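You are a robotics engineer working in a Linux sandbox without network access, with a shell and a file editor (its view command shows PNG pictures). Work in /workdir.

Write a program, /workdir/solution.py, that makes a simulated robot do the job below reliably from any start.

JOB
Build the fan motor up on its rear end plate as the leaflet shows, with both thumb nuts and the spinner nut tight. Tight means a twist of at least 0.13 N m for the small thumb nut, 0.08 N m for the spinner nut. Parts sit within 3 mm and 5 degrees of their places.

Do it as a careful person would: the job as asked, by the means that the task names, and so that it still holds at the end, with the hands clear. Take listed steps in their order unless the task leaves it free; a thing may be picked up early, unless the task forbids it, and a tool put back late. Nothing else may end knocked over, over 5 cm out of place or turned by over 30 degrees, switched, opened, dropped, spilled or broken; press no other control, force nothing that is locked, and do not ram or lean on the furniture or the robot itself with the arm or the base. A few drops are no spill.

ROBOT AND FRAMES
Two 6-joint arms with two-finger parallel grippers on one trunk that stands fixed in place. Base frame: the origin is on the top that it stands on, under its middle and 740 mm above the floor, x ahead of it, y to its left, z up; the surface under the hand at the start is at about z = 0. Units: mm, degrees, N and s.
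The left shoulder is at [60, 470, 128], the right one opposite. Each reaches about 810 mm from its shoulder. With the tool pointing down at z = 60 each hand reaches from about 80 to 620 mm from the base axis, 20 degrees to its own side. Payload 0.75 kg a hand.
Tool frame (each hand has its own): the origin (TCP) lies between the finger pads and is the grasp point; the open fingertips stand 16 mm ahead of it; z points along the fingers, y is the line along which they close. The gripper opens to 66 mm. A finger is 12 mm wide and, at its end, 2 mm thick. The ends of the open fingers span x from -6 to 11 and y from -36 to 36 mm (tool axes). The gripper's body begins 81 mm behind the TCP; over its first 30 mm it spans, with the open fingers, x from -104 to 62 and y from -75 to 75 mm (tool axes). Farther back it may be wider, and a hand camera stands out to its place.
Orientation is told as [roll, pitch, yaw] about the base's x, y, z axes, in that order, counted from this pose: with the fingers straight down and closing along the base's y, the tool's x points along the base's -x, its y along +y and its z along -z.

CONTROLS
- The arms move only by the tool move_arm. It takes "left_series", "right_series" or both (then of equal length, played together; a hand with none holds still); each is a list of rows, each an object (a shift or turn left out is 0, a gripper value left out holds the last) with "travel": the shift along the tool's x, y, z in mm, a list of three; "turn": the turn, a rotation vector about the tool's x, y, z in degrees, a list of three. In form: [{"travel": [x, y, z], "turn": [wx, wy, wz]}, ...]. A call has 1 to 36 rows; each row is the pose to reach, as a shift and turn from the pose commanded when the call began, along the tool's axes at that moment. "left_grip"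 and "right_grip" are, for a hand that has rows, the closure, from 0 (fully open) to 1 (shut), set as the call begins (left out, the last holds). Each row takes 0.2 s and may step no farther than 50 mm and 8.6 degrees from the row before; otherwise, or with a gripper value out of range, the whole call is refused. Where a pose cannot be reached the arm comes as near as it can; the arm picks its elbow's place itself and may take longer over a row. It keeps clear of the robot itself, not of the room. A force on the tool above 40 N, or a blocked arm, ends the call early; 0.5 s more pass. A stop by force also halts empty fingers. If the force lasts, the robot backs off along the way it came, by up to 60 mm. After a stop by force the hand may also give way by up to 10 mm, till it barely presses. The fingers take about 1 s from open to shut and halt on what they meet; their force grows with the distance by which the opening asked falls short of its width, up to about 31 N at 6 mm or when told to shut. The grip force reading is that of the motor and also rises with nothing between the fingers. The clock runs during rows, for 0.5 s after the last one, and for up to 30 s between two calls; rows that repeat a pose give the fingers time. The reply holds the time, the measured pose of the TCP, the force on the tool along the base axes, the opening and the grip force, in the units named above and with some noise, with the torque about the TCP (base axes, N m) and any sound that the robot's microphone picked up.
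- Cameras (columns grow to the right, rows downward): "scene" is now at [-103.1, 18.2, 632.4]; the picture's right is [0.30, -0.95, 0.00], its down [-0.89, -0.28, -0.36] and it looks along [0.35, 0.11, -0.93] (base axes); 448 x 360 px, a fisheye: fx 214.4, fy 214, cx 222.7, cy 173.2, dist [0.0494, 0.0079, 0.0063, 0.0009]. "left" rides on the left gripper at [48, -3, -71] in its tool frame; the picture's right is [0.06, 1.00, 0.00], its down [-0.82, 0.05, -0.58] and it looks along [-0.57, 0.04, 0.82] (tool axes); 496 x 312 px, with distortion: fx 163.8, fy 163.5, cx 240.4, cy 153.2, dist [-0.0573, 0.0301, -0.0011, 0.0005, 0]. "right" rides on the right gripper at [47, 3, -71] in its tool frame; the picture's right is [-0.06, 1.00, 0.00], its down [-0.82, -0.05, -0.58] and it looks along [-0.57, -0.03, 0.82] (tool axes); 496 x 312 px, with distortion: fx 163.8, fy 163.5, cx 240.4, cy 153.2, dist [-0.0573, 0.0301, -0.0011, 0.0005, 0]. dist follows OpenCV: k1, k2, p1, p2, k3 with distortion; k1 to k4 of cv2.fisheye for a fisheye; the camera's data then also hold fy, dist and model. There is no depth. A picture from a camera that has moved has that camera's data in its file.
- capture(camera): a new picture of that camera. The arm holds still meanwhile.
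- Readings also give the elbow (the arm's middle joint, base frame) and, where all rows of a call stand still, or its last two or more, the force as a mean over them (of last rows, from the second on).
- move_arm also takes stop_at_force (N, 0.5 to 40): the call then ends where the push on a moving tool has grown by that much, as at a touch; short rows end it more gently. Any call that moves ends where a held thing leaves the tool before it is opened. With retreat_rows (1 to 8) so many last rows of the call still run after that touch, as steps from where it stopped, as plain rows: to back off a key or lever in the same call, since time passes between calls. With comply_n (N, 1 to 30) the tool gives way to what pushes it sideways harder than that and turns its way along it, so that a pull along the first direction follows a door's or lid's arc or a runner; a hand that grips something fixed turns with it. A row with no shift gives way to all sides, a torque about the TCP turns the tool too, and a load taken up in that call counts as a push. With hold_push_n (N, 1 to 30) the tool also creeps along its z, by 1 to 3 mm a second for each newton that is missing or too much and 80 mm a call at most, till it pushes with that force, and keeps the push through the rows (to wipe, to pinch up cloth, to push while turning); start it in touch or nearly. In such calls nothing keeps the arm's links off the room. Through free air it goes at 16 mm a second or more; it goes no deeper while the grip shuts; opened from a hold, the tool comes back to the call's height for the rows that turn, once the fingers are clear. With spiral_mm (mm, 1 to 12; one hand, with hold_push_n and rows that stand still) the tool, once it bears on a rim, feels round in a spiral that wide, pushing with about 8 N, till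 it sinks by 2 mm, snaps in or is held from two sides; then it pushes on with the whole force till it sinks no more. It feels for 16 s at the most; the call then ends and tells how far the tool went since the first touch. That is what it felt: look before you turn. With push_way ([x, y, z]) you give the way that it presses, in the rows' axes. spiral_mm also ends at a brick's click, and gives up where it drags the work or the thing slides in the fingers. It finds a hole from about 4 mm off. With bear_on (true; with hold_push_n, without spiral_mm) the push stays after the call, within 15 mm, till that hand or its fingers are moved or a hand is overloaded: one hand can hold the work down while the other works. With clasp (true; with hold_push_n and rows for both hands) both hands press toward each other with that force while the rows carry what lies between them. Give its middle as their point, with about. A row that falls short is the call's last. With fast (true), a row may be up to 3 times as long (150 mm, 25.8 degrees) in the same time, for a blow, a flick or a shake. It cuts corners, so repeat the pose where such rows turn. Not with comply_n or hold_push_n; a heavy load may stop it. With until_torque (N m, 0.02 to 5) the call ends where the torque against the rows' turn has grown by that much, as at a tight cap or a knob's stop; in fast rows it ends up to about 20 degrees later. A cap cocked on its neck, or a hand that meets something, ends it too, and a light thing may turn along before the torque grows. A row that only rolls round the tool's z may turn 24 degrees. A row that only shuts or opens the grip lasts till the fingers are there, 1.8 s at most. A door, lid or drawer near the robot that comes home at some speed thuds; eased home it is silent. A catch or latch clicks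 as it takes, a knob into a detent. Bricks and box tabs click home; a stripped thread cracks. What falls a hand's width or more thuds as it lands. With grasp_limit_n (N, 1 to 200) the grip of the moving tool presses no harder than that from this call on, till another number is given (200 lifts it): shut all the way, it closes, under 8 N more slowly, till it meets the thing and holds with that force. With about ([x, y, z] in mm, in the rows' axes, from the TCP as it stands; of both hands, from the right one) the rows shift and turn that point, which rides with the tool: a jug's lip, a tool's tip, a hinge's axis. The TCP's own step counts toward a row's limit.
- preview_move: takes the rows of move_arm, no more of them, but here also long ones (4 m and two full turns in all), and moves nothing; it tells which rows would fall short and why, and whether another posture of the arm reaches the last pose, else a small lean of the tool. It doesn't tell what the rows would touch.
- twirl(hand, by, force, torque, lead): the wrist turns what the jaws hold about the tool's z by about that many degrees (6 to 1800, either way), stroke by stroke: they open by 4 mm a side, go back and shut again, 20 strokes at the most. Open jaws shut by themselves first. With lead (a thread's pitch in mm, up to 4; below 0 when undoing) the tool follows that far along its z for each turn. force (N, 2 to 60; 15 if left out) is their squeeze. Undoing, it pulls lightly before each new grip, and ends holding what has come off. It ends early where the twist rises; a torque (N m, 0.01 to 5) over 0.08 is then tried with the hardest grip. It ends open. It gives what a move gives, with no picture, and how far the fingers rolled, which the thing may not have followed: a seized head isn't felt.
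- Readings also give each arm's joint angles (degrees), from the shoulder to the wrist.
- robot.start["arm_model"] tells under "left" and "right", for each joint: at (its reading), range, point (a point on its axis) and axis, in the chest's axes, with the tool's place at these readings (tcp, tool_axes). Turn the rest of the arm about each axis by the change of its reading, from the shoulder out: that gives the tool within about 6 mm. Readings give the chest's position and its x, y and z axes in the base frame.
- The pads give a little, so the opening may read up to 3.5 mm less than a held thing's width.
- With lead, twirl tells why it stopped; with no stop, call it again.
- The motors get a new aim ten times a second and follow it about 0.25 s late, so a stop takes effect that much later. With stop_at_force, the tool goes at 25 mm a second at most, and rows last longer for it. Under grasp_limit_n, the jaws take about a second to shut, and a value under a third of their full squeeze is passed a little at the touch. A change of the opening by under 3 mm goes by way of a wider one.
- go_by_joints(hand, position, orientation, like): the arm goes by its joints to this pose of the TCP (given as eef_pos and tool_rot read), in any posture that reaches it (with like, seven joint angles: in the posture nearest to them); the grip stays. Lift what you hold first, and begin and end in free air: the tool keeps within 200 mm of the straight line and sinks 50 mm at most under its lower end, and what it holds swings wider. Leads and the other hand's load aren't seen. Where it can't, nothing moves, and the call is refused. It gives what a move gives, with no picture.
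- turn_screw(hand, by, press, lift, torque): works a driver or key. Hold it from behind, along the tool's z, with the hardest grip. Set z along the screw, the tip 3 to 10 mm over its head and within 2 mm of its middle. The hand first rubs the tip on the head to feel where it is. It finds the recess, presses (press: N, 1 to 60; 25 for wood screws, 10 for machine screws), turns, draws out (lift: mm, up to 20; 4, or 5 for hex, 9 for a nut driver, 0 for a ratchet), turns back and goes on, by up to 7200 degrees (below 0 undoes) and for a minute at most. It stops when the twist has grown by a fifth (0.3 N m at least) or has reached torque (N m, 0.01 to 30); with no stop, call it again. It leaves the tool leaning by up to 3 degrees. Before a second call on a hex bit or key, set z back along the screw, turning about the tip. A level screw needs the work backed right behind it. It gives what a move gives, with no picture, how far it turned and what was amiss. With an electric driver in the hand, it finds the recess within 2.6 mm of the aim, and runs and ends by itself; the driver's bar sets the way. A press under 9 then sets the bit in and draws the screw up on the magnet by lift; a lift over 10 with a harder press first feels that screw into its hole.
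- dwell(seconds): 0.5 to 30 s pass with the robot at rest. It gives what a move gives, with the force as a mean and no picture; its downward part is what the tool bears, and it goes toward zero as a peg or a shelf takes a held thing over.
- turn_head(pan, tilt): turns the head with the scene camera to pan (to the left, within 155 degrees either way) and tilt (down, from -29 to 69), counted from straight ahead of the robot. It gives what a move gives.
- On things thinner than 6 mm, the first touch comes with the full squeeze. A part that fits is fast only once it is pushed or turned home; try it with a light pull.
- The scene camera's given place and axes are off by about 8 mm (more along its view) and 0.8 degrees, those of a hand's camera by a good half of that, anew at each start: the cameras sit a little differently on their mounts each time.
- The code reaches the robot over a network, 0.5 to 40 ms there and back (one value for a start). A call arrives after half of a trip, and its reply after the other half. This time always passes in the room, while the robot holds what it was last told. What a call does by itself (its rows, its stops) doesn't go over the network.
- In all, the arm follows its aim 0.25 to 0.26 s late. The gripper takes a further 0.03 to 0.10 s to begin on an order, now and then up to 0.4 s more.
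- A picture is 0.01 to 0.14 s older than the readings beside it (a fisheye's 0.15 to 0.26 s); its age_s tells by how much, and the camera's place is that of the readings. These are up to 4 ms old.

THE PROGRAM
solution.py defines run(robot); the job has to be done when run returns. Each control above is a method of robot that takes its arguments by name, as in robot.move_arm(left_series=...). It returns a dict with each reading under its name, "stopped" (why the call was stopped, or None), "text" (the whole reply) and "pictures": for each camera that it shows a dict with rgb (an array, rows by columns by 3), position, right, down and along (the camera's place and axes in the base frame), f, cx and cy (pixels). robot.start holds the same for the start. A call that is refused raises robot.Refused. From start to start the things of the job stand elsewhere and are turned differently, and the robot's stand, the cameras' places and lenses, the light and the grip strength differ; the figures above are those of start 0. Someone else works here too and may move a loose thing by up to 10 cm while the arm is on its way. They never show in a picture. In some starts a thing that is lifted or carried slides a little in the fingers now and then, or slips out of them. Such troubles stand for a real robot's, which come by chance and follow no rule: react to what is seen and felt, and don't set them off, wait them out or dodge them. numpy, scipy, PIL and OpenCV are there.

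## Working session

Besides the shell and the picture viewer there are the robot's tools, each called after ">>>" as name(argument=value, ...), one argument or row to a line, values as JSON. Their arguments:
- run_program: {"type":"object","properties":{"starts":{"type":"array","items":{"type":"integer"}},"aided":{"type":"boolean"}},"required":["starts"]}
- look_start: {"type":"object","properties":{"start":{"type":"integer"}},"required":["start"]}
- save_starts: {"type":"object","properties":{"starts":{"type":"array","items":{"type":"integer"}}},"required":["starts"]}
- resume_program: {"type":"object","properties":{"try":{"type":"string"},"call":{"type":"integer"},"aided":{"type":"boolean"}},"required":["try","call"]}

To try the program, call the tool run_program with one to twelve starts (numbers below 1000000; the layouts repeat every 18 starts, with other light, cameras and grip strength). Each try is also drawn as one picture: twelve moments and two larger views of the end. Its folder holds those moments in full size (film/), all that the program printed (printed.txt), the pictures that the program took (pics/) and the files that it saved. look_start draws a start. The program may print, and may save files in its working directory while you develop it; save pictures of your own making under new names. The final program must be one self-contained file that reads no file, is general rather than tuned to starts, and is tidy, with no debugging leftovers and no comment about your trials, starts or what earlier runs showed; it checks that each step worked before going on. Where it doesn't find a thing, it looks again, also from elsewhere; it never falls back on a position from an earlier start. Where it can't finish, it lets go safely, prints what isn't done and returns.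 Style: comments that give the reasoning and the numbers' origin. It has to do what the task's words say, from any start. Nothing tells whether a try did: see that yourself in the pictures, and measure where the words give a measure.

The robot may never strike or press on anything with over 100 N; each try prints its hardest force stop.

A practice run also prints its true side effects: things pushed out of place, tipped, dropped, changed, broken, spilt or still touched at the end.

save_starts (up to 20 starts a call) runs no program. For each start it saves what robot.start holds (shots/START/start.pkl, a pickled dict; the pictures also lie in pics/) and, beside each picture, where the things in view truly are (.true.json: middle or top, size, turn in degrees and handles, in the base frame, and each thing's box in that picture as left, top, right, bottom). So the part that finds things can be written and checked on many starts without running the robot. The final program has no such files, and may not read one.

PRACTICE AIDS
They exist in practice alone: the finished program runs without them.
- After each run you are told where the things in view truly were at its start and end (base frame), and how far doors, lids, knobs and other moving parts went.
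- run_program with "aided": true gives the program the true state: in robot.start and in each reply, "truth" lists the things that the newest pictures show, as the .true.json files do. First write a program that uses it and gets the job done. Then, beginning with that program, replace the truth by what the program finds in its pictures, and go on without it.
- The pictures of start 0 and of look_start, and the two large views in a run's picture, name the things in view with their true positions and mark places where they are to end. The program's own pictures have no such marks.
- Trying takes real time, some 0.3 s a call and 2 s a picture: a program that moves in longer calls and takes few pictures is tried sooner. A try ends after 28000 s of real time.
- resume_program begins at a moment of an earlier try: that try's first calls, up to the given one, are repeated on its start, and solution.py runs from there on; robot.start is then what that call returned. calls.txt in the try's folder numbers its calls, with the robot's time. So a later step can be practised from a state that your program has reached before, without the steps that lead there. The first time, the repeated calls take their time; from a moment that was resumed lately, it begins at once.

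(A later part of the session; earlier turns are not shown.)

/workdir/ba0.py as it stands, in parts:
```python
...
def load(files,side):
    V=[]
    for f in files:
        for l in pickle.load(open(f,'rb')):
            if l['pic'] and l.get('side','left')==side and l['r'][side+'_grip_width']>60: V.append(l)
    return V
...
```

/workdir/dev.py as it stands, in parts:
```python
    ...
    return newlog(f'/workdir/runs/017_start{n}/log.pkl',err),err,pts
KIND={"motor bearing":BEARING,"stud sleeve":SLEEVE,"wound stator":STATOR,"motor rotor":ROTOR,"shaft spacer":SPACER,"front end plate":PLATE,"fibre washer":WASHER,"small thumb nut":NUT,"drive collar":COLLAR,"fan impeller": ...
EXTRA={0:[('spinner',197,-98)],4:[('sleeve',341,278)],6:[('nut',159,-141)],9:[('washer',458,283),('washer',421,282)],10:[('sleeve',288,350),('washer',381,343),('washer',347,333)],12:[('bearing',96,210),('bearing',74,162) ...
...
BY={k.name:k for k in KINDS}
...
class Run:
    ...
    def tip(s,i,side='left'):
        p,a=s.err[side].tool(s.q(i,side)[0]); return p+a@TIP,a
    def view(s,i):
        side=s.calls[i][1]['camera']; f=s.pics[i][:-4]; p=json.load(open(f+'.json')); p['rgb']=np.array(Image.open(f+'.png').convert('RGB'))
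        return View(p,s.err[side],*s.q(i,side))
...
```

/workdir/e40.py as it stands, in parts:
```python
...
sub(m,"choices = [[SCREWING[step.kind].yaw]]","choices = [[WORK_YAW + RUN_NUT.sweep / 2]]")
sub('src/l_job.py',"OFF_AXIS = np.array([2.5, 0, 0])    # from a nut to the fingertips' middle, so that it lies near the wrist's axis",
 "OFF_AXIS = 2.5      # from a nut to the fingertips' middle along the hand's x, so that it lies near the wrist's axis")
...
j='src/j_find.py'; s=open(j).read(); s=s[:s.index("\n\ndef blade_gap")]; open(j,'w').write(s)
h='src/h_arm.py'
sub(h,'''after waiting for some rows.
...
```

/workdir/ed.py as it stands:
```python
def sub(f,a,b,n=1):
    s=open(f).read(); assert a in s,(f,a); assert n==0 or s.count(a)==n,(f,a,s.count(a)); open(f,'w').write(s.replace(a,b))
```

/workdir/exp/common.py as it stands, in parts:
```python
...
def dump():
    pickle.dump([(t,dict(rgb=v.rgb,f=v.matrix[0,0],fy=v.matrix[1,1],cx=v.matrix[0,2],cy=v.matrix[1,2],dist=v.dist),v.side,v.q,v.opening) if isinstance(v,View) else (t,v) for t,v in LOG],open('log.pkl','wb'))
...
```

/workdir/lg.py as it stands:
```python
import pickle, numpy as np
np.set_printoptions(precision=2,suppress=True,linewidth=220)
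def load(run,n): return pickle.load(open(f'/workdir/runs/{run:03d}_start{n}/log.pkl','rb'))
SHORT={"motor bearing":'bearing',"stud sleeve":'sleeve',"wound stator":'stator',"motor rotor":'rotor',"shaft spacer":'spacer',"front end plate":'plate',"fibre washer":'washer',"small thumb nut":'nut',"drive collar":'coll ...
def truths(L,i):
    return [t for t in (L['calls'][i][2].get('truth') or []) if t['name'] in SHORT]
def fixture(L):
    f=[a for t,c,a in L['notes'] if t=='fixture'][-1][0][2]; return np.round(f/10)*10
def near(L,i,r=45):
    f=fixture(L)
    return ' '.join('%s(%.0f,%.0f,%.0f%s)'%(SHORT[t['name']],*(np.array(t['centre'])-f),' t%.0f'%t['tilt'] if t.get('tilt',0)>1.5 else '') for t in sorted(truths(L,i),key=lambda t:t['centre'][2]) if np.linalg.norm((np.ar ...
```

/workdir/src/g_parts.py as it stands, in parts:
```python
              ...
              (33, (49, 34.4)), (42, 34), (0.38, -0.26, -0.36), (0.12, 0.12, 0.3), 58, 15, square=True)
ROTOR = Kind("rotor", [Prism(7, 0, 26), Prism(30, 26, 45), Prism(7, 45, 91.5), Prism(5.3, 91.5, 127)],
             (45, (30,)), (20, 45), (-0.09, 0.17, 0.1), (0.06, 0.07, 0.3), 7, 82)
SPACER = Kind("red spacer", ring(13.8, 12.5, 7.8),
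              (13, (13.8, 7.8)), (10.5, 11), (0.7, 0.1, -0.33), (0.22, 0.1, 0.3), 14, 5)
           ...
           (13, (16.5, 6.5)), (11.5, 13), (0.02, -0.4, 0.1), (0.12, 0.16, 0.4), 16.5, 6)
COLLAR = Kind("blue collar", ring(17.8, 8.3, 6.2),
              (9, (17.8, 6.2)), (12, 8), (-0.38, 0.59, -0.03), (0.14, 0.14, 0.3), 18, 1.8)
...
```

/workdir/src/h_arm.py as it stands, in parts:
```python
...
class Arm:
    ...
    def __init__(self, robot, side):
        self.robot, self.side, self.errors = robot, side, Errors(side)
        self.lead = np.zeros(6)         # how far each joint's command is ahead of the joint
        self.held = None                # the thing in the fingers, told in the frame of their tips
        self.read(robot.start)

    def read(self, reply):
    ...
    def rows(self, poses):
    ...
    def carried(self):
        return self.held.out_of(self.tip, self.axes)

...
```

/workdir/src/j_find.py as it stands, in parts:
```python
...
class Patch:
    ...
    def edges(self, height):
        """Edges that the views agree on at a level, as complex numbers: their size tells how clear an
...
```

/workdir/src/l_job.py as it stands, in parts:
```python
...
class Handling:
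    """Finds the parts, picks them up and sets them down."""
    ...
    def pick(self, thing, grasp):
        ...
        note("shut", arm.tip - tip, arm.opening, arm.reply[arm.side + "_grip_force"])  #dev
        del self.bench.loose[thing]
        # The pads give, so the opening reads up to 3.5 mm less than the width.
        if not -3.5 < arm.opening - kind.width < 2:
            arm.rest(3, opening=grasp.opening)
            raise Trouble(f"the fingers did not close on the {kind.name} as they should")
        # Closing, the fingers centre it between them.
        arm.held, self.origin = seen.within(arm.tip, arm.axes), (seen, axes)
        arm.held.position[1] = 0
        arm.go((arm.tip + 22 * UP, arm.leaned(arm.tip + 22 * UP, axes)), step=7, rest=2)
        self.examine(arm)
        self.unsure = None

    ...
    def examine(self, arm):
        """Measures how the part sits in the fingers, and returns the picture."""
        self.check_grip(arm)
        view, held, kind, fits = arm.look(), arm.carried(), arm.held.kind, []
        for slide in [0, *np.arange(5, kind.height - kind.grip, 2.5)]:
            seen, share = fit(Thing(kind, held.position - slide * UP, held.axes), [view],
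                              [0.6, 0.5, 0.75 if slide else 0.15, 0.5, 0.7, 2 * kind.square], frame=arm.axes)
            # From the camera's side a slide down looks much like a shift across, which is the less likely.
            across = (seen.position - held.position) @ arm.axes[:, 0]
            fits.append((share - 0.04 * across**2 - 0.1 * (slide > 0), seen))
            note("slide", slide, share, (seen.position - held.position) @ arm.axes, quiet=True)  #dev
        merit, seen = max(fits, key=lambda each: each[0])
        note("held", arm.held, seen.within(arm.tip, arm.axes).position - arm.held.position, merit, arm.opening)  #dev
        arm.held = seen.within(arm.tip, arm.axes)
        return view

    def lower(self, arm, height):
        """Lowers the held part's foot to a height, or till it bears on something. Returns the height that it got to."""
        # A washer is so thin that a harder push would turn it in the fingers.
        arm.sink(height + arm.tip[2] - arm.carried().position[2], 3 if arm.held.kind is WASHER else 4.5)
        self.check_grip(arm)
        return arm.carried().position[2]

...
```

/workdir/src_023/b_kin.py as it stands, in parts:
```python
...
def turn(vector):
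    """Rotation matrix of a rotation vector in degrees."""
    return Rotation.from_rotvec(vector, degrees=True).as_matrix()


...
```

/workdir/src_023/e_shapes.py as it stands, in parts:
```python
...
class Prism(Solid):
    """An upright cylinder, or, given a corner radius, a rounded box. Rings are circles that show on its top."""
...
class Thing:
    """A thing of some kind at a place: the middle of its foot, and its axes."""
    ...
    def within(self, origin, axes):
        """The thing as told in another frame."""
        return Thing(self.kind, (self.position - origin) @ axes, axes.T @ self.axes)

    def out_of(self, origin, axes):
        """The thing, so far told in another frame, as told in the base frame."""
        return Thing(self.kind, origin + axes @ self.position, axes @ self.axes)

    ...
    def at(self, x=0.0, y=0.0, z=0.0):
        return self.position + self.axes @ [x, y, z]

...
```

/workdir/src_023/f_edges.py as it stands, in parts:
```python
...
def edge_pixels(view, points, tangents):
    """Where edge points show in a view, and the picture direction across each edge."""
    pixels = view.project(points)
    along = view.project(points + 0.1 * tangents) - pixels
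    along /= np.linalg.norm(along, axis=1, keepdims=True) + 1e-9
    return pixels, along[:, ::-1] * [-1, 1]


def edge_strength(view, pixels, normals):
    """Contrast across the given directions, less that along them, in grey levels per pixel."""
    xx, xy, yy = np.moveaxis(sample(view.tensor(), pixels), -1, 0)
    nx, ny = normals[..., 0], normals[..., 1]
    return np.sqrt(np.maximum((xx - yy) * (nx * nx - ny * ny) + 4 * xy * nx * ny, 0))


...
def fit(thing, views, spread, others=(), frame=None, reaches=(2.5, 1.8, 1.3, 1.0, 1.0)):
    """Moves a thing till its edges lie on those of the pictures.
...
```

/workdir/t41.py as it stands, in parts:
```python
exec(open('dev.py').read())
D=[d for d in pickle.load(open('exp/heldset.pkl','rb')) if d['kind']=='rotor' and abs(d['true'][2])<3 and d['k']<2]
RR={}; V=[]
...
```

```bash
cd /workdir && cat > t42.py <<'E'
exec(open('dev.py').read())
D=[d for d in pickle.load(open('exp/heldset.pkl','rb')) if d['kind']=='rotor' and d['k']<4]
OLD=ROTOR.shape
NEW=[Prism(7,0,23),Prism(29,23,44.5),Prism(7,44.5,88),Prism(5.3,88,114.5),Prism(5.3,114.5,126.3)]
RR={}; out=[]
def rims(t,v):
    p,tg=t.edges(v); lv=abs(tg@t.axes[:,2])<.5; p,tg=p[lv],tg[lv]
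    if not len(p): return 0,0,0
    s=edge_strength(v,*edge_pixels(v,p,tg)); s=s/(s+6); w=1/np.linalg.norm(p-v.position,axis=1)
    return s.sum()/max(len(s),12),(s*w**2).sum()/(w**2).sum(),(s*w**3).sum()/(w**3).sum()
SL=np.arange(-6,41,2.)
for d in D:
    R=RR.setdefault((d['run'],d['n']),None) or Run(d['run'],d['n']); RR[d['run'],d['n']]=R
    v=R.view(d['c']); tip,ax=R.tip(d['c'],d['side']); ROTOR.shape=NEW
    h=Thing(ROTOR,*d['first']).out_of(tip,ax); rows=[]
    for s in SL:
        seen,share=fit(Thing(ROTOR,h.position-s*h.axes[:,2],h.axes),[v],[0.6,0.5,0.75,0.5,0.7,0],frame=ax)
        ch=(seen.position-h.position)@ax
        rows.append((share,*rims(seen,v),*ch,*(seen.at(z=63.5)-h.at(z=63.5))@ax,np.degrees(seen.axes[:,2]@ax[:,0])))
    out.append((d,np.array(rows)))
pickle.dump(out,open('/tmp/rot.pkl','wb'))
for j,name in enumerate(['share','rims','w2','w3']):
    m=[]
    for d,r in out:
        ok=abs(r[:,6]-d['true'][2])<3.5; mer=r[:,j]
        m.append(mer[ok].max()-mer[~ok&(abs(r[:,6]-d['true'][2])>5)].max())
    m=np.array(m); print(name,'margin pct',np.percentile(m,[0,3,10,50]),[(d['run'],d['n'],d['c']) for (d,r),x in zip(out,m) if x<0])
E
time python t42.py
```

```text
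share margin pct [-0.14 -0.11 -0.06  0.03] [(26, 14, 150), (26, 14, 371), (26, 2, 343), (26, 6, 190), (26, 6, 393), (26, 9, 221), (26, 9, 375), (27, 0, 344), (27, 12, 333), (27, 2, 397), (27, 2, 399), (28, 13, 366), (28, 2, 354), (28, 4, 306), (29, 11, 321), (29, 11, 341), (29, 12, 393), (29, 17, 381), (29, 2, 373), (29, 2, 375), (29, 5, 185), (29, 6, 158), (29, 6, 363), (29, 8, 263), (29, 8, 265), (29, 8, 295), (29, 8, 324)]
rims margin pct [-0.03 -0.02  0.01  0.04] [(26, 6, 393), (27, 0, 344), (27, 2, 397), (29, 17, 381), (29, 6, 158), (29, 8, 263), (29, 8, 324)]
w2 margin pct [-0.03  0.    0.02  0.08] [(26, 6, 393), (29, 6, 158)]
w3 margin pct [-0.03  0.    0.02  0.1 ] [(26, 6, 393), (26, 6, 453)]
real	0m25.669s
user	0m25.221s
sys	0m0.628s
```

```bash
cd /workdir && cat > t43.py <<'E'
exec(open('dev.py').read())
D=[d for d in pickle.load(open('exp/heldset.pkl','rb')) if d['kind'] in('sleeve','thumb nut','stator','spinner nut','red spacer','blue collar') and d['k']<2]
RR={}; out=[]
def rims(t,v):
    p,tg=t.edges(v); lv=abs(tg@t.axes[:,2])<.5; p,tg=p[lv],tg[lv]
    if not len(p): return 0,0,0
    s=edge_strength(v,*edge_pixels(v,p,tg)); s=s/(s+6); w=1/np.linalg.norm(p-v.position,axis=1)
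    return s.sum()/max(len(s),12),(s*w**2).sum()/(w**2).sum(),(s*w**3).sum()/(w**3).sum()
for d in D:
    R=RR.setdefault((d['run'],d['n']),None) or Run(d['run'],d['n']); RR[d['run'],d['n']]=R
    v=R.view(d['c']); tip,ax=R.tip(d['c'],d['side']); kind=BY[d['kind']]
    h=Thing(kind,*d['first']).out_of(tip,ax); rows=[]
    for s in [0,*np.arange(2.5,kind.height-kind.grip,2.5)]:
        seen,share=fit(Thing(kind,h.position-s*h.axes[:,2],h.axes),[v],[0.6,0.5,0.75 if s else .15,0.5,0.7,2*kind.square],frame=ax)
        rows.append((share,*rims(seen,v),*(seen.position-h.position)@ax,s))
    out.append((d,np.array(rows)))
pickle.dump(out,open('/tmp/oth.pkl','wb'))
E
python t43.py; cat > t44.py <<'E'
import pickle,numpy as np
np.set_printoptions(precision=2,suppress=True,linewidth=200)
out=pickle.load(open('/tmp/oth.pkl','rb'))
for kn in('sleeve','thumb nut','stator','spinner nut','red spacer','blue collar'):
    S=[(d,r) for d,r in out if d['kind']==kn]; med=np.median([d['true'][2] for d,r in S]); print(kn,len(S))
    for name,f in [('share',lambda r:r[:,0]-.04*r[:,4]**2),('w2',lambda r:r[:,2]),('w2x',lambda r:r[:,2]-.02*r[:,4]**2),('both',lambda r:r[:,2]+.3*r[:,0]-.03*r[:,4]**2)]:
        gain=lambda r:(f(r)[2:].max()-f(r)[0])
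        no=np.array([gain(r) for d,r in S if abs(d['true'][2]-med)<2]); yes=[(round(d['true'][2]-med),round(float(gain(r)),2)) for d,r in S if d['true'][2]-med>3]
        print('  ',name,'none',np.percentile(no,[10,50,90,97,100]),'slid',yes)
E
python t44.py
```

```text
sleeve 226
   share none [-0.49 -0.29 -0.1  -0.03  0.14] slid [(4, -0.06), (5, -0.0)]
   w2 none [-0.39 -0.25 -0.08 -0.    0.06] slid [(4, -0.02), (5, 0.03)]
   w2x none [-0.39 -0.25 -0.1  -0.04  0.07] slid [(4, -0.07), (5, -0.01)]
   both none [-0.52 -0.34 -0.14 -0.05  0.11] slid [(4, -0.08), (5, -0.01)]
thumb nut 111
   share none [-0.38 -0.21 -0.01  0.02  0.15] slid [(4, -0.22)]
   w2 none [-0.25 -0.16 -0.01  0.04  0.08] slid [(4, -0.03)]
   w2x none [-0.26 -0.17 -0.05  0.01  0.05] slid [(4, -0.1)]
   both none [-0.37 -0.22 -0.06  0.02  0.04] slid [(4, -0.16)]
stator 64
   share none [-0.22 -0.13 -0.03 -0.02 -0.  ] slid [(5, -0.02), (6, -0.04), (5, 0.22)]
   w2 none [-0.22 -0.1  -0.05 -0.02 -0.01] slid [(5, -0.02), (6, -0.02), (5, 0.16)]
   w2x none [-0.24 -0.1  -0.05 -0.02  0.01] slid [(5, -0.03), (6, -0.02), (5, 0.17)]
   both none [-0.31 -0.14 -0.06 -0.03 -0.  ] slid [(5, -0.04), (6, -0.04), (5, 0.24)]
spinner nut 78
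   share none [-0.4  -0.32 -0.05  0.01  0.1 ] slid []
   w2 none [-0.25 -0.17 -0.    0.02  0.04] slid []
   w2x none [-0.26 -0.19 -0.02  0.01  0.03] slid []
   both none [-0.38 -0.3  -0.02  0.    0.06] slid []
red spacer 51
   share none [-0.42 -0.26 -0.08 -0.03  0.01] slid [(3, -0.01), (3, 0.12)]
   w2 none [-0.31 -0.18 -0.01  0.    0.02] slid [(3, 0.02), (3, -0.0)]
   w2x none [-0.3  -0.17 -0.03 -0.02 -0.  ] slid [(3, 0.03), (3, -0.02)]
   both none [-0.41 -0.25 -0.05 -0.03 -0.01] slid [(3, 0.03), (3, 0.02)]
blue collar 63
   share none [-0.66 -0.53 -0.41 -0.28  0.05] slid []
   w2 none [-0.35 -0.3  -0.22 -0.01 -0.01] slid []
   w2x none [-0.37 -0.31 -0.23 -0.02 -0.  ] slid []
   both none [-0.55 -0.48 -0.37 -0.1   0.01] slid []
```

```bash
cd /workdir && cat > e41.py <<'E'
from ed import sub
sub('src/g_parts.py',"[Prism(7, 0, 26), Prism(30, 26, 45), Prism(7, 45, 91.5), Prism(5.3, 91.5, 127)]",
 "[Prism(7, 0, 23), Prism(29, 23, 44.5), Prism(7, 44.5, 88), Prism(5.3, 88, 114.5), Prism(5.3, 114.5, 126.3)]")
open('src/f_edges.py','a').write('''

def rim_score(thing, view):
    """How well a thing's level edges show (0 to 1). They tell its height, the better the nearer they are."""
    points, tangents = thing.edges(view)
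    level = abs(tangents @ thing.axes[:, 2]) < 0.5
    if level.sum() < 6:
        return 0.0
    strength = edge_strength(view, *edge_pixels(view, points[level], tangents[level]))
    return np.average(strength / (strength + 6), weights=np.linalg.norm(points[level] - view.position, axis=1)**-2)
''')
l='src/l_job.py'; s=open(l).read()
a=s.index("        view, held, kind, fits = arm.look()"); b=s.index("    def lower(self")
s=s[:a]+'''        view, gripped, kind, fits = arm.look(), arm.gripped, arm.held.kind, []
        # It is most likely as it was seen last, or as it was gripped. But it may have slid, and a long part swung.
        guesses = [(arm.held, 0)]
        for slide in [0, *np.arange(4, kind.height - kind.grip, 2)]:
            for swing in (0, -2.5, 2.5, -5, 5) if kind is ROTOR else (0,):
                slid = Thing(kind, gripped.at(z=-slide), gripped.axes)
                guesses.append((slid.out_of(np.zeros(3), turn([0, swing, 0])), 0.05 * (slide > 0) + 0.01 * abs(swing)))
        for guess, doubt in guesses:
            guess = guess.out_of(arm.tip, arm.axes)
            spread = [0.6, 0.5, 0.75 if doubt else 0.15, 0.5, 0.7, 2 * kind.square]
            seen = fit(guess, [view], spread, frame=arm.axes)[0]
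            # From the camera's side a slide down looks much like a shift across, which is the less likely.
            across = (seen.position - guess.position) @ arm.axes[:, 0]
            fits.append((rim_score(seen, view) - 0.02 * across**2 - doubt, seen))
        merit, seen = max(fits, key=lambda each: each[0])
        note("held", arm.held, seen.within(arm.tip, arm.axes).position - arm.held.position, merit, arm.opening, seen.within(arm.tip, arm.axes))  #dev
        arm.held = seen.within(arm.tip, arm.axes)
        return view

'''+s[b:]
open(l,'w').write(s)
sub(l,'''        arm.held.position[1] = 0
''','''        arm.held.position[1] = 0
        arm.gripped = arm.held
''')
sub('src/h_arm.py','''        self.held = None                # the thing in the fingers, told in the frame of their tips
''','''        self.held = None                # the thing in the fingers, told in the frame of their tips
        self.gripped = None             # the same, as it was when they closed on it
''')
E
PYTHONPATH=/workdir python e41.py; cat > t45.py <<'E'
exec(open('dev.py').read())
D=[d for d in pickle.load(open('exp/heldset.pkl','rb')) if d['kind'] in sys.argv[1:]]
RR={}; res=[]
def note(*a,**k): pass
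class A(Arm):
    def __init__(s): pass
    def look(s): return s.v
H=Handling.__new__(Handling); arm=A(); ims=[]
for d in D:
    R=RR.setdefault((d['run'],d['n']),None) or Run(d['run'],d['n']); RR[d['run'],d['n']]=R
    arm.v=R.view(d['c']); arm.tip,arm.axes=R.tip(d['c'],d['side']); arm.opening=10; kind=BY[d['kind']]
    if d['k']==0 or arm.held.kind is not kind or not np.allclose(arm.gripped.position,d['first'][0]): arm.held=arm.gripped=Thing(kind,*d['first'])
    t0=time.time(); H.examine(arm); dt=time.time()-t0
    ch=arm.held.at(z=kind.height/2)-arm.gripped.at(z=kind.height/2); old=Thing(kind,d['held'][0]+d['change'],d['held'][1]).at(z=kind.height/2)-arm.gripped.at(z=kind.height/2)
    res.append((d['kind'],*(ch-d['true']),*(old-d['true'])))
    tilt=arm.carried().tilt()
    if abs(ch[2]-d['true'][2])>3 or (kind is ROTOR and (tilt>2 or d['tilt']>2)): print(d['kind'],d['run'],d['n'],d['c'],d['k'],'est',ch,'true',d['true'],'tilt %.1f true %d'%(tilt,d['tilt']))
for k in sys.argv[1:]:
    r=np.array([x[1:] for x in res if x[0]==k]); print(k,len(r),'std new',r[:,:3].std(0),'old',r[:,3:].std(0),'mean',r.mean(0),'cpu %.1f'%dt)
E
time python t45.py rotor
```

```text
rotor 26 0 347 0 est [-0.2  -0.62 -0.69] true [-1.19 -2.7   0.02] tilt 2.2 true 1
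rotor 26 0 349 1 est [ 0.08 -0.79 -0.71] true [ 2.58 -0.94 -1.5 ] tilt 2.5 true 1
rotor 26 0 372 0 est [-0.14  0.19  3.84] true [ 1.19 -0.05  0.09] tilt 0.9 true 1
rotor 26 6 393 0 est [-0.67  0.67 26.42] true [ 0.53  3.55 21.14] tilt 1.2 true 1
rotor 26 6 395 1 est [ 0.02  0.4  26.78] true [-1.31  1.3  23.29] tilt 0.8 true 1
rotor 26 6 424 2 est [ 0.35  0.19 26.76] true [-1.42  1.35 22.98] tilt 1.1 true 1
rotor 26 6 453 3 est [-1.87  0.26 26.44] true [-2.8   1.26 23.16] tilt 2.1 true 3
rotor 26 6 487 4 est [ 5.43  0.32 31.49] true [ 5.76  1.85 21.89] tilt 5.7 true 7
rotor 27 0 365 0 est [-0.62  0.58  4.21] true [ 0.64  0.1  -0.32] tilt 1.3 true 1
rotor 27 0 367 1 est [-0.69  0.57  4.24] true [ 0.89 -0.11  0.79] tilt 1.2 true 1
rotor 27 2 397 0 est [-0.73 -0.04  5.97] true [-0.57  2.53 -0.35] tilt 1.5 true 0
rotor 28 13 364 0 est [-0.51  0.58  3.62] true [ 1.06 -1.49 -0.14] tilt 1.1 true 0
rotor 28 13 366 1 est [-0.33  0.26  3.66] true [-0.92 -2.59  0.16] tilt 0.8 true 0
rotor 29 17 381 0 est [-1.22  0.63  6.68] true [-8.49  1.25  0.48] tilt 0.6 true 1
rotor 29 8 295 2 est [ 1.24 -0.08 -0.88] true [ 2.27 -2.45  0.15] tilt 1.2 true 5
rotor 29 8 324 3 est [ 3.36  0.22 -0.24] true [ 1.64 -2.2   0.28] tilt 3.6 true 4
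rotor 29 8 346 4 est [ 3.3   0.05 -0.29] true [ 1.84 -0.87  1.74] tilt 3.4 true 4
rotor 84 std new [3.16 3.05 1.96] old [3.33 3.12 6.22] mean [-0.21  0.43  0.68 -0.36  0.29 -0.49] cpu 1.0
real	1m40.206s
user	1m37.908s
sys	0m0.604s
```

```bash
cd /workdir && ls && wc -l src/*
```

```text
ba0.py
dev.py
devfit.py
e40.py
e41.py
ed.py
exp
fake.py
fake2.py
fit0.py
kin.py
lg.py
mk.py
pics
runs
shots
solution.py
src
src_023
src_bak_1600
start0
t1.py
t10.py
t11.py
t12.py
t13.py
t14.py
t15.py
t16.py
t17.py
t18.py
t19.py
t2.py
t20.py
t21.py
t22.py
t23.py
t24.py
t25.py
t26.py
t27.py
t28.py
t29.py
t3.py
t30.py
t31.py
t32.py
t33.py
t34.py
t35.py
t36.py
t37.py
t38.py
t39.py
t4.py
t40.py
t41.py
t42.py
t43.py
t44.py
t45.py
t5.py
t6.py
t7.py
t8.py
t9.py
tools.py
v
   11 src/a_head.py
  115 src/b_kin.py
   97 src/c_view.py
  140 src/d_calib.py
  158 src/e_shapes.py
  100 src/f_edges.py
   98 src/g_parts.py
  235 src/h_arm.py
   38 src/i_room.py
  156 src/j_find.py
  133 src/k_bench.py
  314 src/l_job.py
  286 src/m_build.py
   16 src/n_run.py
 1897 total
```

```bash
cd /workdir && cat src/m_build.py src/n_run.py
```

```text
# ------------------------------------------------------------------ building

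@dataclass
class Stroke:
    """One way of turning a nut."""
    sweep: float
    tips: float                 # the fingertips above the nut's seat
    gap: float                  # how much wider than the nut the fingers open between strokes
    aside: float = OFF_AXIS     # from the nut to the fingertips' middle, along the hand's x
    push: tuple = (0, 0, 0)     # what the hand pushes with meanwhile (N), along its axes in mid-stroke
    limit: float = 0.0          # a stroke that ends at a twist (N m) is made slowly


THREAD = 6 * 360        # degrees from where a nut's thread takes to its seat: 6 mm at a pitch of 1 mm
# At a stud the fingers meet the shaft beyond 30 degrees either way, and beyond 15 if they reach far down.
RUN_NUT = Stroke(60, 8, 7)
SEAT_NUT = Stroke(26, 2.5, 9, limit=0.06)
# Flat pads slip on a thumb nut at about 0.12 N m. Wedged between the pads' edges, it takes well over 0.13.
WEDGE_NUT = Stroke(26, 2.5, 9, aside=8.5, push=(-23, 0, 0), limit=0.2)
# Nothing can get hold of the rotor, so its bearings brake it: by 0.004 N m for each newton across the shaft's
# end, and by 0.003 along it. The spinner nut's 0.08 N m thus take 20 N, and the arm stops at 40.
RUN_SPINNER = Stroke(288, 3.5, 14, push=(0, 0, 9))
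SEAT_SPINNER = Stroke(40, 3.5, 14, push=(0, 28, 10), limit=0.05)
TIGHTEN_SPINNER = Stroke(40, 3.5, 14, push=(0, 28, 10), limit=0.16)


def next_aim(misses, catch):
    """Where a part is the most likely to go onto its post, given the places where it did not (mm off the aim)."""
    steps = np.arange(-4, 4.1, 0.25)
    grid = np.array([(x, y) for x in steps for y in steps])

    def goes_on(places):
        return 1 / (1 + np.exp((np.linalg.norm(places[:, None] - grid, axis=2) - catch) / 0.3))

    # The aim is off by some 0.85 mm as a rule, and now and then by 2 mm.
    chance = sum(weight * np.exp(-(grid**2).sum(1) / (2 * spread**2)) for weight, spread in [(1, 0.85), (0.05, 2)])
    chance *= np.prod(1 - 0.85 * goes_on(np.reshape(misses, (-1, 2))), axis=0)
    return grid[np.argmax(goes_on(grid) @ chance)]


class Assembly(Handling):
    """Puts the parts on the rear end plate, one by one."""

    def __init__(self, robot):
        super().__init__(robot)
        self.done = []
        self.brought = False        # whether the part of the present step may be on the motor
        self.bias = np.zeros(3)     # from where the posts are reckoned to be to where the hand's camera sees them

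    def mounting_axes(self, step):
        """The hand's axes with which a part can be put in its place: a list of choices for each way to hold it."""
        if step.kind.square:
            choices = [(0, 180), (-90, 90)]
        elif step.thread:
            choices = [[WORK_YAW + RUN_NUT.sweep / 2]]
        else:
            choices = [WORK_YAW + np.array([0, -12, 12])]
        return [[self.bench.built[0].axes @ tool_axes(yaw) for yaw in yaws] for yaws in choices]

    def mounting_room(self, step, axes, things):
        tip = self.bench.place_of(step).at(z=step.kind.grip)
        if not self.left.reaches(tip, axes):
            return -np.inf
        return min([40.0] + [clearance(tip, axes, FULL_OPENING, thing.cloud()) for thing in things])

    def make_room(self, step):
        """Moves away the parts that would hinder a step, or that it would put out of the fingers' reach."""
        bench = self.bench
        for thing in list(bench.loose):
            # A front plate that does not lie flat on the table may hide other parts, or pin them down.
            if thing.kind is PLATE and (thing.tilt() > 1 or thing.position[2] > 4):
                self.shift(thing)
                self.survey(thing.position)
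        place = bench.place_of(step)
        for thing in list(bench.loose):
            if thing.kind is not step.kind and np.linalg.norm((thing.position - place.position)[:2]) < 150:
                hinders = any(-np.inf < max(self.mounting_room(step, axes, [thing]) for axes in choices) < 5
                              for choices in self.mounting_axes(step))
                if not hinders and step.kind.large:
                    now, then = self.best_grasp(thing), self.best_grasp(thing, [place])
                    hinders = now is not None and now.room > 0 and (then is None or then.room < min(now.room - 1, 4)
                                                                    or now.direct > then.direct)
                if hinders:
                    note("in the way", thing)  #dev
                    self.shift(thing)

    def fetch(self, kind):
        """Gets a part into the left hand, gripped from straight above."""
        thing = self.part(kind)
        for _ in range(3):
            grasp = self.best_grasp(thing)
            self.pick(thing, grasp)
            # The impeller needs a wide spot. If there is none, a leaning hand does as well on top of the motor.
            if grasp.direct or (kind is IMPELLER and grasp.arm is self.left and not self.free_spot(self.left)):
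                return
            thing = self.set_down(grasp.arm)
        raise Trouble(f"the {kind.name} cannot be gripped from above")

    def line_up(self, step, axes):
        """Brings the held part over its post, and measures both. Returns the hand's axes that set the part straight."""
        arm, fixture = self.left, self.bench.built[0]
        self.travel(arm, *arm.pose_for(fixture.at(*step.at, step.entries[0] + 14) + self.bias, axes))
        view = self.examine(arm)
        if step.entries[0] >= STUD_TOP:
            post = Thing(POST, fixture.at(*step.at, SHAFT_TOP if step.at == CENTRE else STUD_TOP) + self.bias)
            others = [thing for thing in self.bench.built if thing.kind is not ROTOR] + [arm.carried()]
            # One picture tells well where an upright post is sideways, but not how far away it is.
            seen, share = fit(post, [view], [0, 0.9, 0, 0, 0, 0], others, arm.axes, (2.5, 2, 1.5, 1, 1))
            self.bias += 0.8 * (seen.position - post.position) * (share > 0.5)
            note("post", (seen.position - post.position) @ arm.axes, share, self.bias)  #dev
        if step.kind.square:
            return fixture.axes @ about_z(180 * round((arm.carried().yaw() - fixture.yaw()) / 180)) @ arm.held.axes.T
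        return arm.upright(axes) if step.kind is ROTOR else axes

    def insert(self, step, axes):
        """Lowers the held part into its place, or, if it is a nut, starts its thread.

        Where it catches on the way, it is lifted a little and tried somewhat aside."""
        arm, fixture, misses = self.left, self.bench.built[0], []
        entries = [fixture.at(z=entry)[2] for entry in step.entries]
        # Fingertips that reach below a part's foot land first.
        rest = fixture.at(z=step.seat + step.thread + max(0, -step.kind.grip))[2]
        for tries in (4, 8, 12):
            axes, height = self.line_up(step, axes), entries[0]
            place, self.brought = (fixture.at(*step.at) + self.bias)[:2], True
            while len(misses) < tries:
                off = arm.settle(*arm.pose_for(np.r_[place + next_aim(misses, step.catch), height + 3], axes))
                note("over", off, next_aim(misses, step.catch))  #dev
                ahead = [entry for entry in entries if entry < height - 15]
                height = self.lower(arm, ahead[0] + 8 if ahead else rest - 4)
                aside = arm.carried().position[:2] - place
                note("low", height - rest, aside, arm.look() and "")  #dev
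                if ahead and height < ahead[0] + 11:
                    height = ahead[0]
                    continue
                # Heights are known to about 1 mm.
                if height < rest + min(2.3 + 0.2 * len(misses), step.slack):
                    if not step.thread:
                        return
                    arm.roll(60)
                    if arm.tug():
                        return
                    height = entries[0]
                misses.append(aside)
        raise Trouble(f"the {step.kind.name} would not go into its place")

    def mount(self, step):
        """Puts the held part on the motor and lets it go."""
        arm, bench = self.left, self.bench
        choices = [axes for each in self.mounting_axes(step) for axes in each
                   if not step.kind.square or abs((bench.built[0].axes.T @ axes @ arm.held.axes.T)[0, 0]) > 0.7]
        axes = max(choices, key=lambda axes: min(self.mounting_room(step, axes, bench.loose), 8))
        self.insert(step, arm.upright(axes) if step.kind is IMPELLER else axes)
        arm.relax()
        self.release(arm, 7 if step.thread else 11)

    # Screwing

    def regrip(self, step, how, axes):
        """Opens the fingers round a nut and takes them to the start of a stroke."""
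        arm = self.left
        tip = self.bench.place_of(step).at(z=how.tips) + self.bias + how.aside * axes[:, 0]
        arm.roll_to(axes, wait=2, opening=step.kind.width + how.gap)
        for _ in range(3):
            if arm.tip[2] > tip[2] + 15:
                arm.settle(tip + 22 * UP, axes, 1.2)
            if abs(arm.tip - tip).max() < (1.0 if how.limit else 2.2) or arm.settle(tip, axes, 1.0, rise=5)[2] < 3:
                return
            note("on top", arm.tip - tip)  #dev
            arm.go((tip + 25 * UP, axes))
        raise Trouble(f"the fingers would not go down round the {step.kind.name}")

    def stroke(self, step, how, yaw):
        """Grips a nut anew and turns it, with this yaw in mid-stroke. Tells whether the twist reached its limit."""
        arm, width, reached = self.left, step.kind.width, False
        self.regrip(step, how, tool_axes(yaw + how.sweep / 2))
        if how is RUN_NUT:
            arm.roll(how.sweep, pace=21, wait=2, opening=width - 8)
        else:
            arm.rest(1, opening=0)
        if abs(arm.opening - width) > 3:
            raise Trouble(f"the {step.kind.name} is not between the fingers")
        if how is not RUN_NUT:
            start = arm.q
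            try:
                arm.press(tool_axes(yaw) @ how.push)
                reached = arm.twist(how.sweep, how.limit)
            finally:
                # The rotor has play in its bearings, and is put upright again.
                arm.relax()
                if any(how.push[:2]):
                    arm.follow([np.r_[start[:5], arm.q[5]]] * 3)
                arm.rest(2, opening=width + how.gap)
        return reached

    def fasten(self, step):
        """Runs a nut down its thread till its seat is felt, and makes it tight."""
        if step.kind is NUT:
            run, seat, tighten = RUN_NUT, SEAT_NUT, WEDGE_NUT
            run_yaw = yaw = self.bench.built[0].yaw() + WORK_YAW
        else:
            run, seat, tighten = RUN_SPINNER, SEAT_SPINNER, TIGHTEN_SPINNER
            # The wrist's range centres on the line from the shoulder, and only along that line can the arm push hard.
            x, y, _ = self.bench.built[0].position - shoulder("left")
            run_yaw = np.degrees(np.arctan2(y, x))
            yaw = run_yaw + 90
        try:
            # A run too long does no harm: at the seat the fingers slip, or the rotor turns along.
            for angle in (THREAD - 60, 360, 360):
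                for _ in range(int(np.ceil(angle / run.sweep))):
                    self.stroke(step, run, run_yaw)
                if any(self.stroke(step, seat, yaw) for _ in range(2)):
                    break
            else:
                print(f"The {step.kind.name}'s seat was not felt.")
            for _ in range(3):
                self.stroke(step, tighten, yaw)
        finally:
            self.left.rest(2, opening=step.kind.width + tighten.gap)

    # Checking

    def look_at(self, step):
        """A picture of a step's place from above, between the open fingers."""
        arm, fixture = self.left, self.bench.built[0]
        above = fixture.at(*step.at, max(115, step.entries[0] + 12 + step.kind.height * (step.kind is SPINNER)))
        if np.linalg.norm((arm.tip - above)[:2]) < 8:
            arm.go((np.r_[arm.tip[:2], above[2]], arm.axes), step=20)
        else:
            self.travel(arm, above, self.mounting_axes(step)[0][0])
        arm.rest(3, opening=FULL_OPENING)
        return arm.look()

    def is_on(self, step, view):
        bench, place = self.bench, self.bench.place_of(step)
        seen, score = search(place, [view], 2.5, others=bench.built, heights=np.arange(0, step.thread + 1))
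        seen, share = fit(seen, [view], [1, 1, 0.5, 1, 1, 1], bench.built)
        note("inspect", step.kind.name, seen.position - place.position, seen.tilt(), score, share, colour_misfit(seen, [view]))  #dev
        # A bearing's rings look like those of what it sits on, so it has to score higher.
        return score > (0.58 if step.kind is BEARING else 0.43)

    def attempt(self, step):
        """One go at a step. After a trouble it goes on from where the part has got to."""
        if self.recover() or not self.brought or not self.is_on(step, self.look_at(step)):
            self.brought = False
            self.make_room(step)
            self.fetch(step.kind)
            self.mount(step)
        if step.thread:
            self.fasten(step)
        if not self.is_on(step, self.look_at(step)):
            self.unsure = self.bench.built[0].position
            raise Trouble(f"the {step.kind.name} is not in its place")
        self.bench.built.append(self.bench.place_of(step))
        self.bench.wanted.remove(step.kind)

    def build(self):
        self.first_survey()
        for step in STEPS:
            note("STEP", step.kind.name)  #dev
            self.brought = False
            for _ in range(6):
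                try:
                    self.attempt(step)
                    break
                except Trouble as trouble:
                    print(f"Trying again, as {trouble}.")
                    note("TROUBLE", str(trouble), self.left.look() and "")  #dev
            else:
                raise Trouble(f"the {step.kind.name} could not be fitted")
            self.done.append(step)

    def leave(self):
        """Lets go of anything held, on a free spot if it can, and takes both hands away."""
        for arm in (self.left, self.right):
            with suppress(Trouble):
                if arm.held is not None:
                    self.set_down(arm)
            if arm.held is not None:
                arm.sink(0, 4.5)
                arm.relax()
                self.release(arm)
            if arm in self.out:
                self.park(arm)


def run(robot):
    robot = Logged(robot)  #dev
    job = Assembly(robot)
    try:
        job.build()
    except (Trouble, robot.Refused) as trouble:
        print(f"Stopped, as {trouble}. Not done:", ", ".join(step.kind.name for step in STEPS if step not in job.done))
        note("GAVE UP", str(trouble))  #dev
    except Exception: note("CRASH", traceback.format_exc()); print(traceback.format_exc()[-600:])  #dev
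    try:
        job.leave()
    except (Trouble, robot.Refused) as trouble:
        print(f"The hands could not be taken clear, as {trouble}.")
    finally: note("END", len(job.done)); robot.close()  #dev
```

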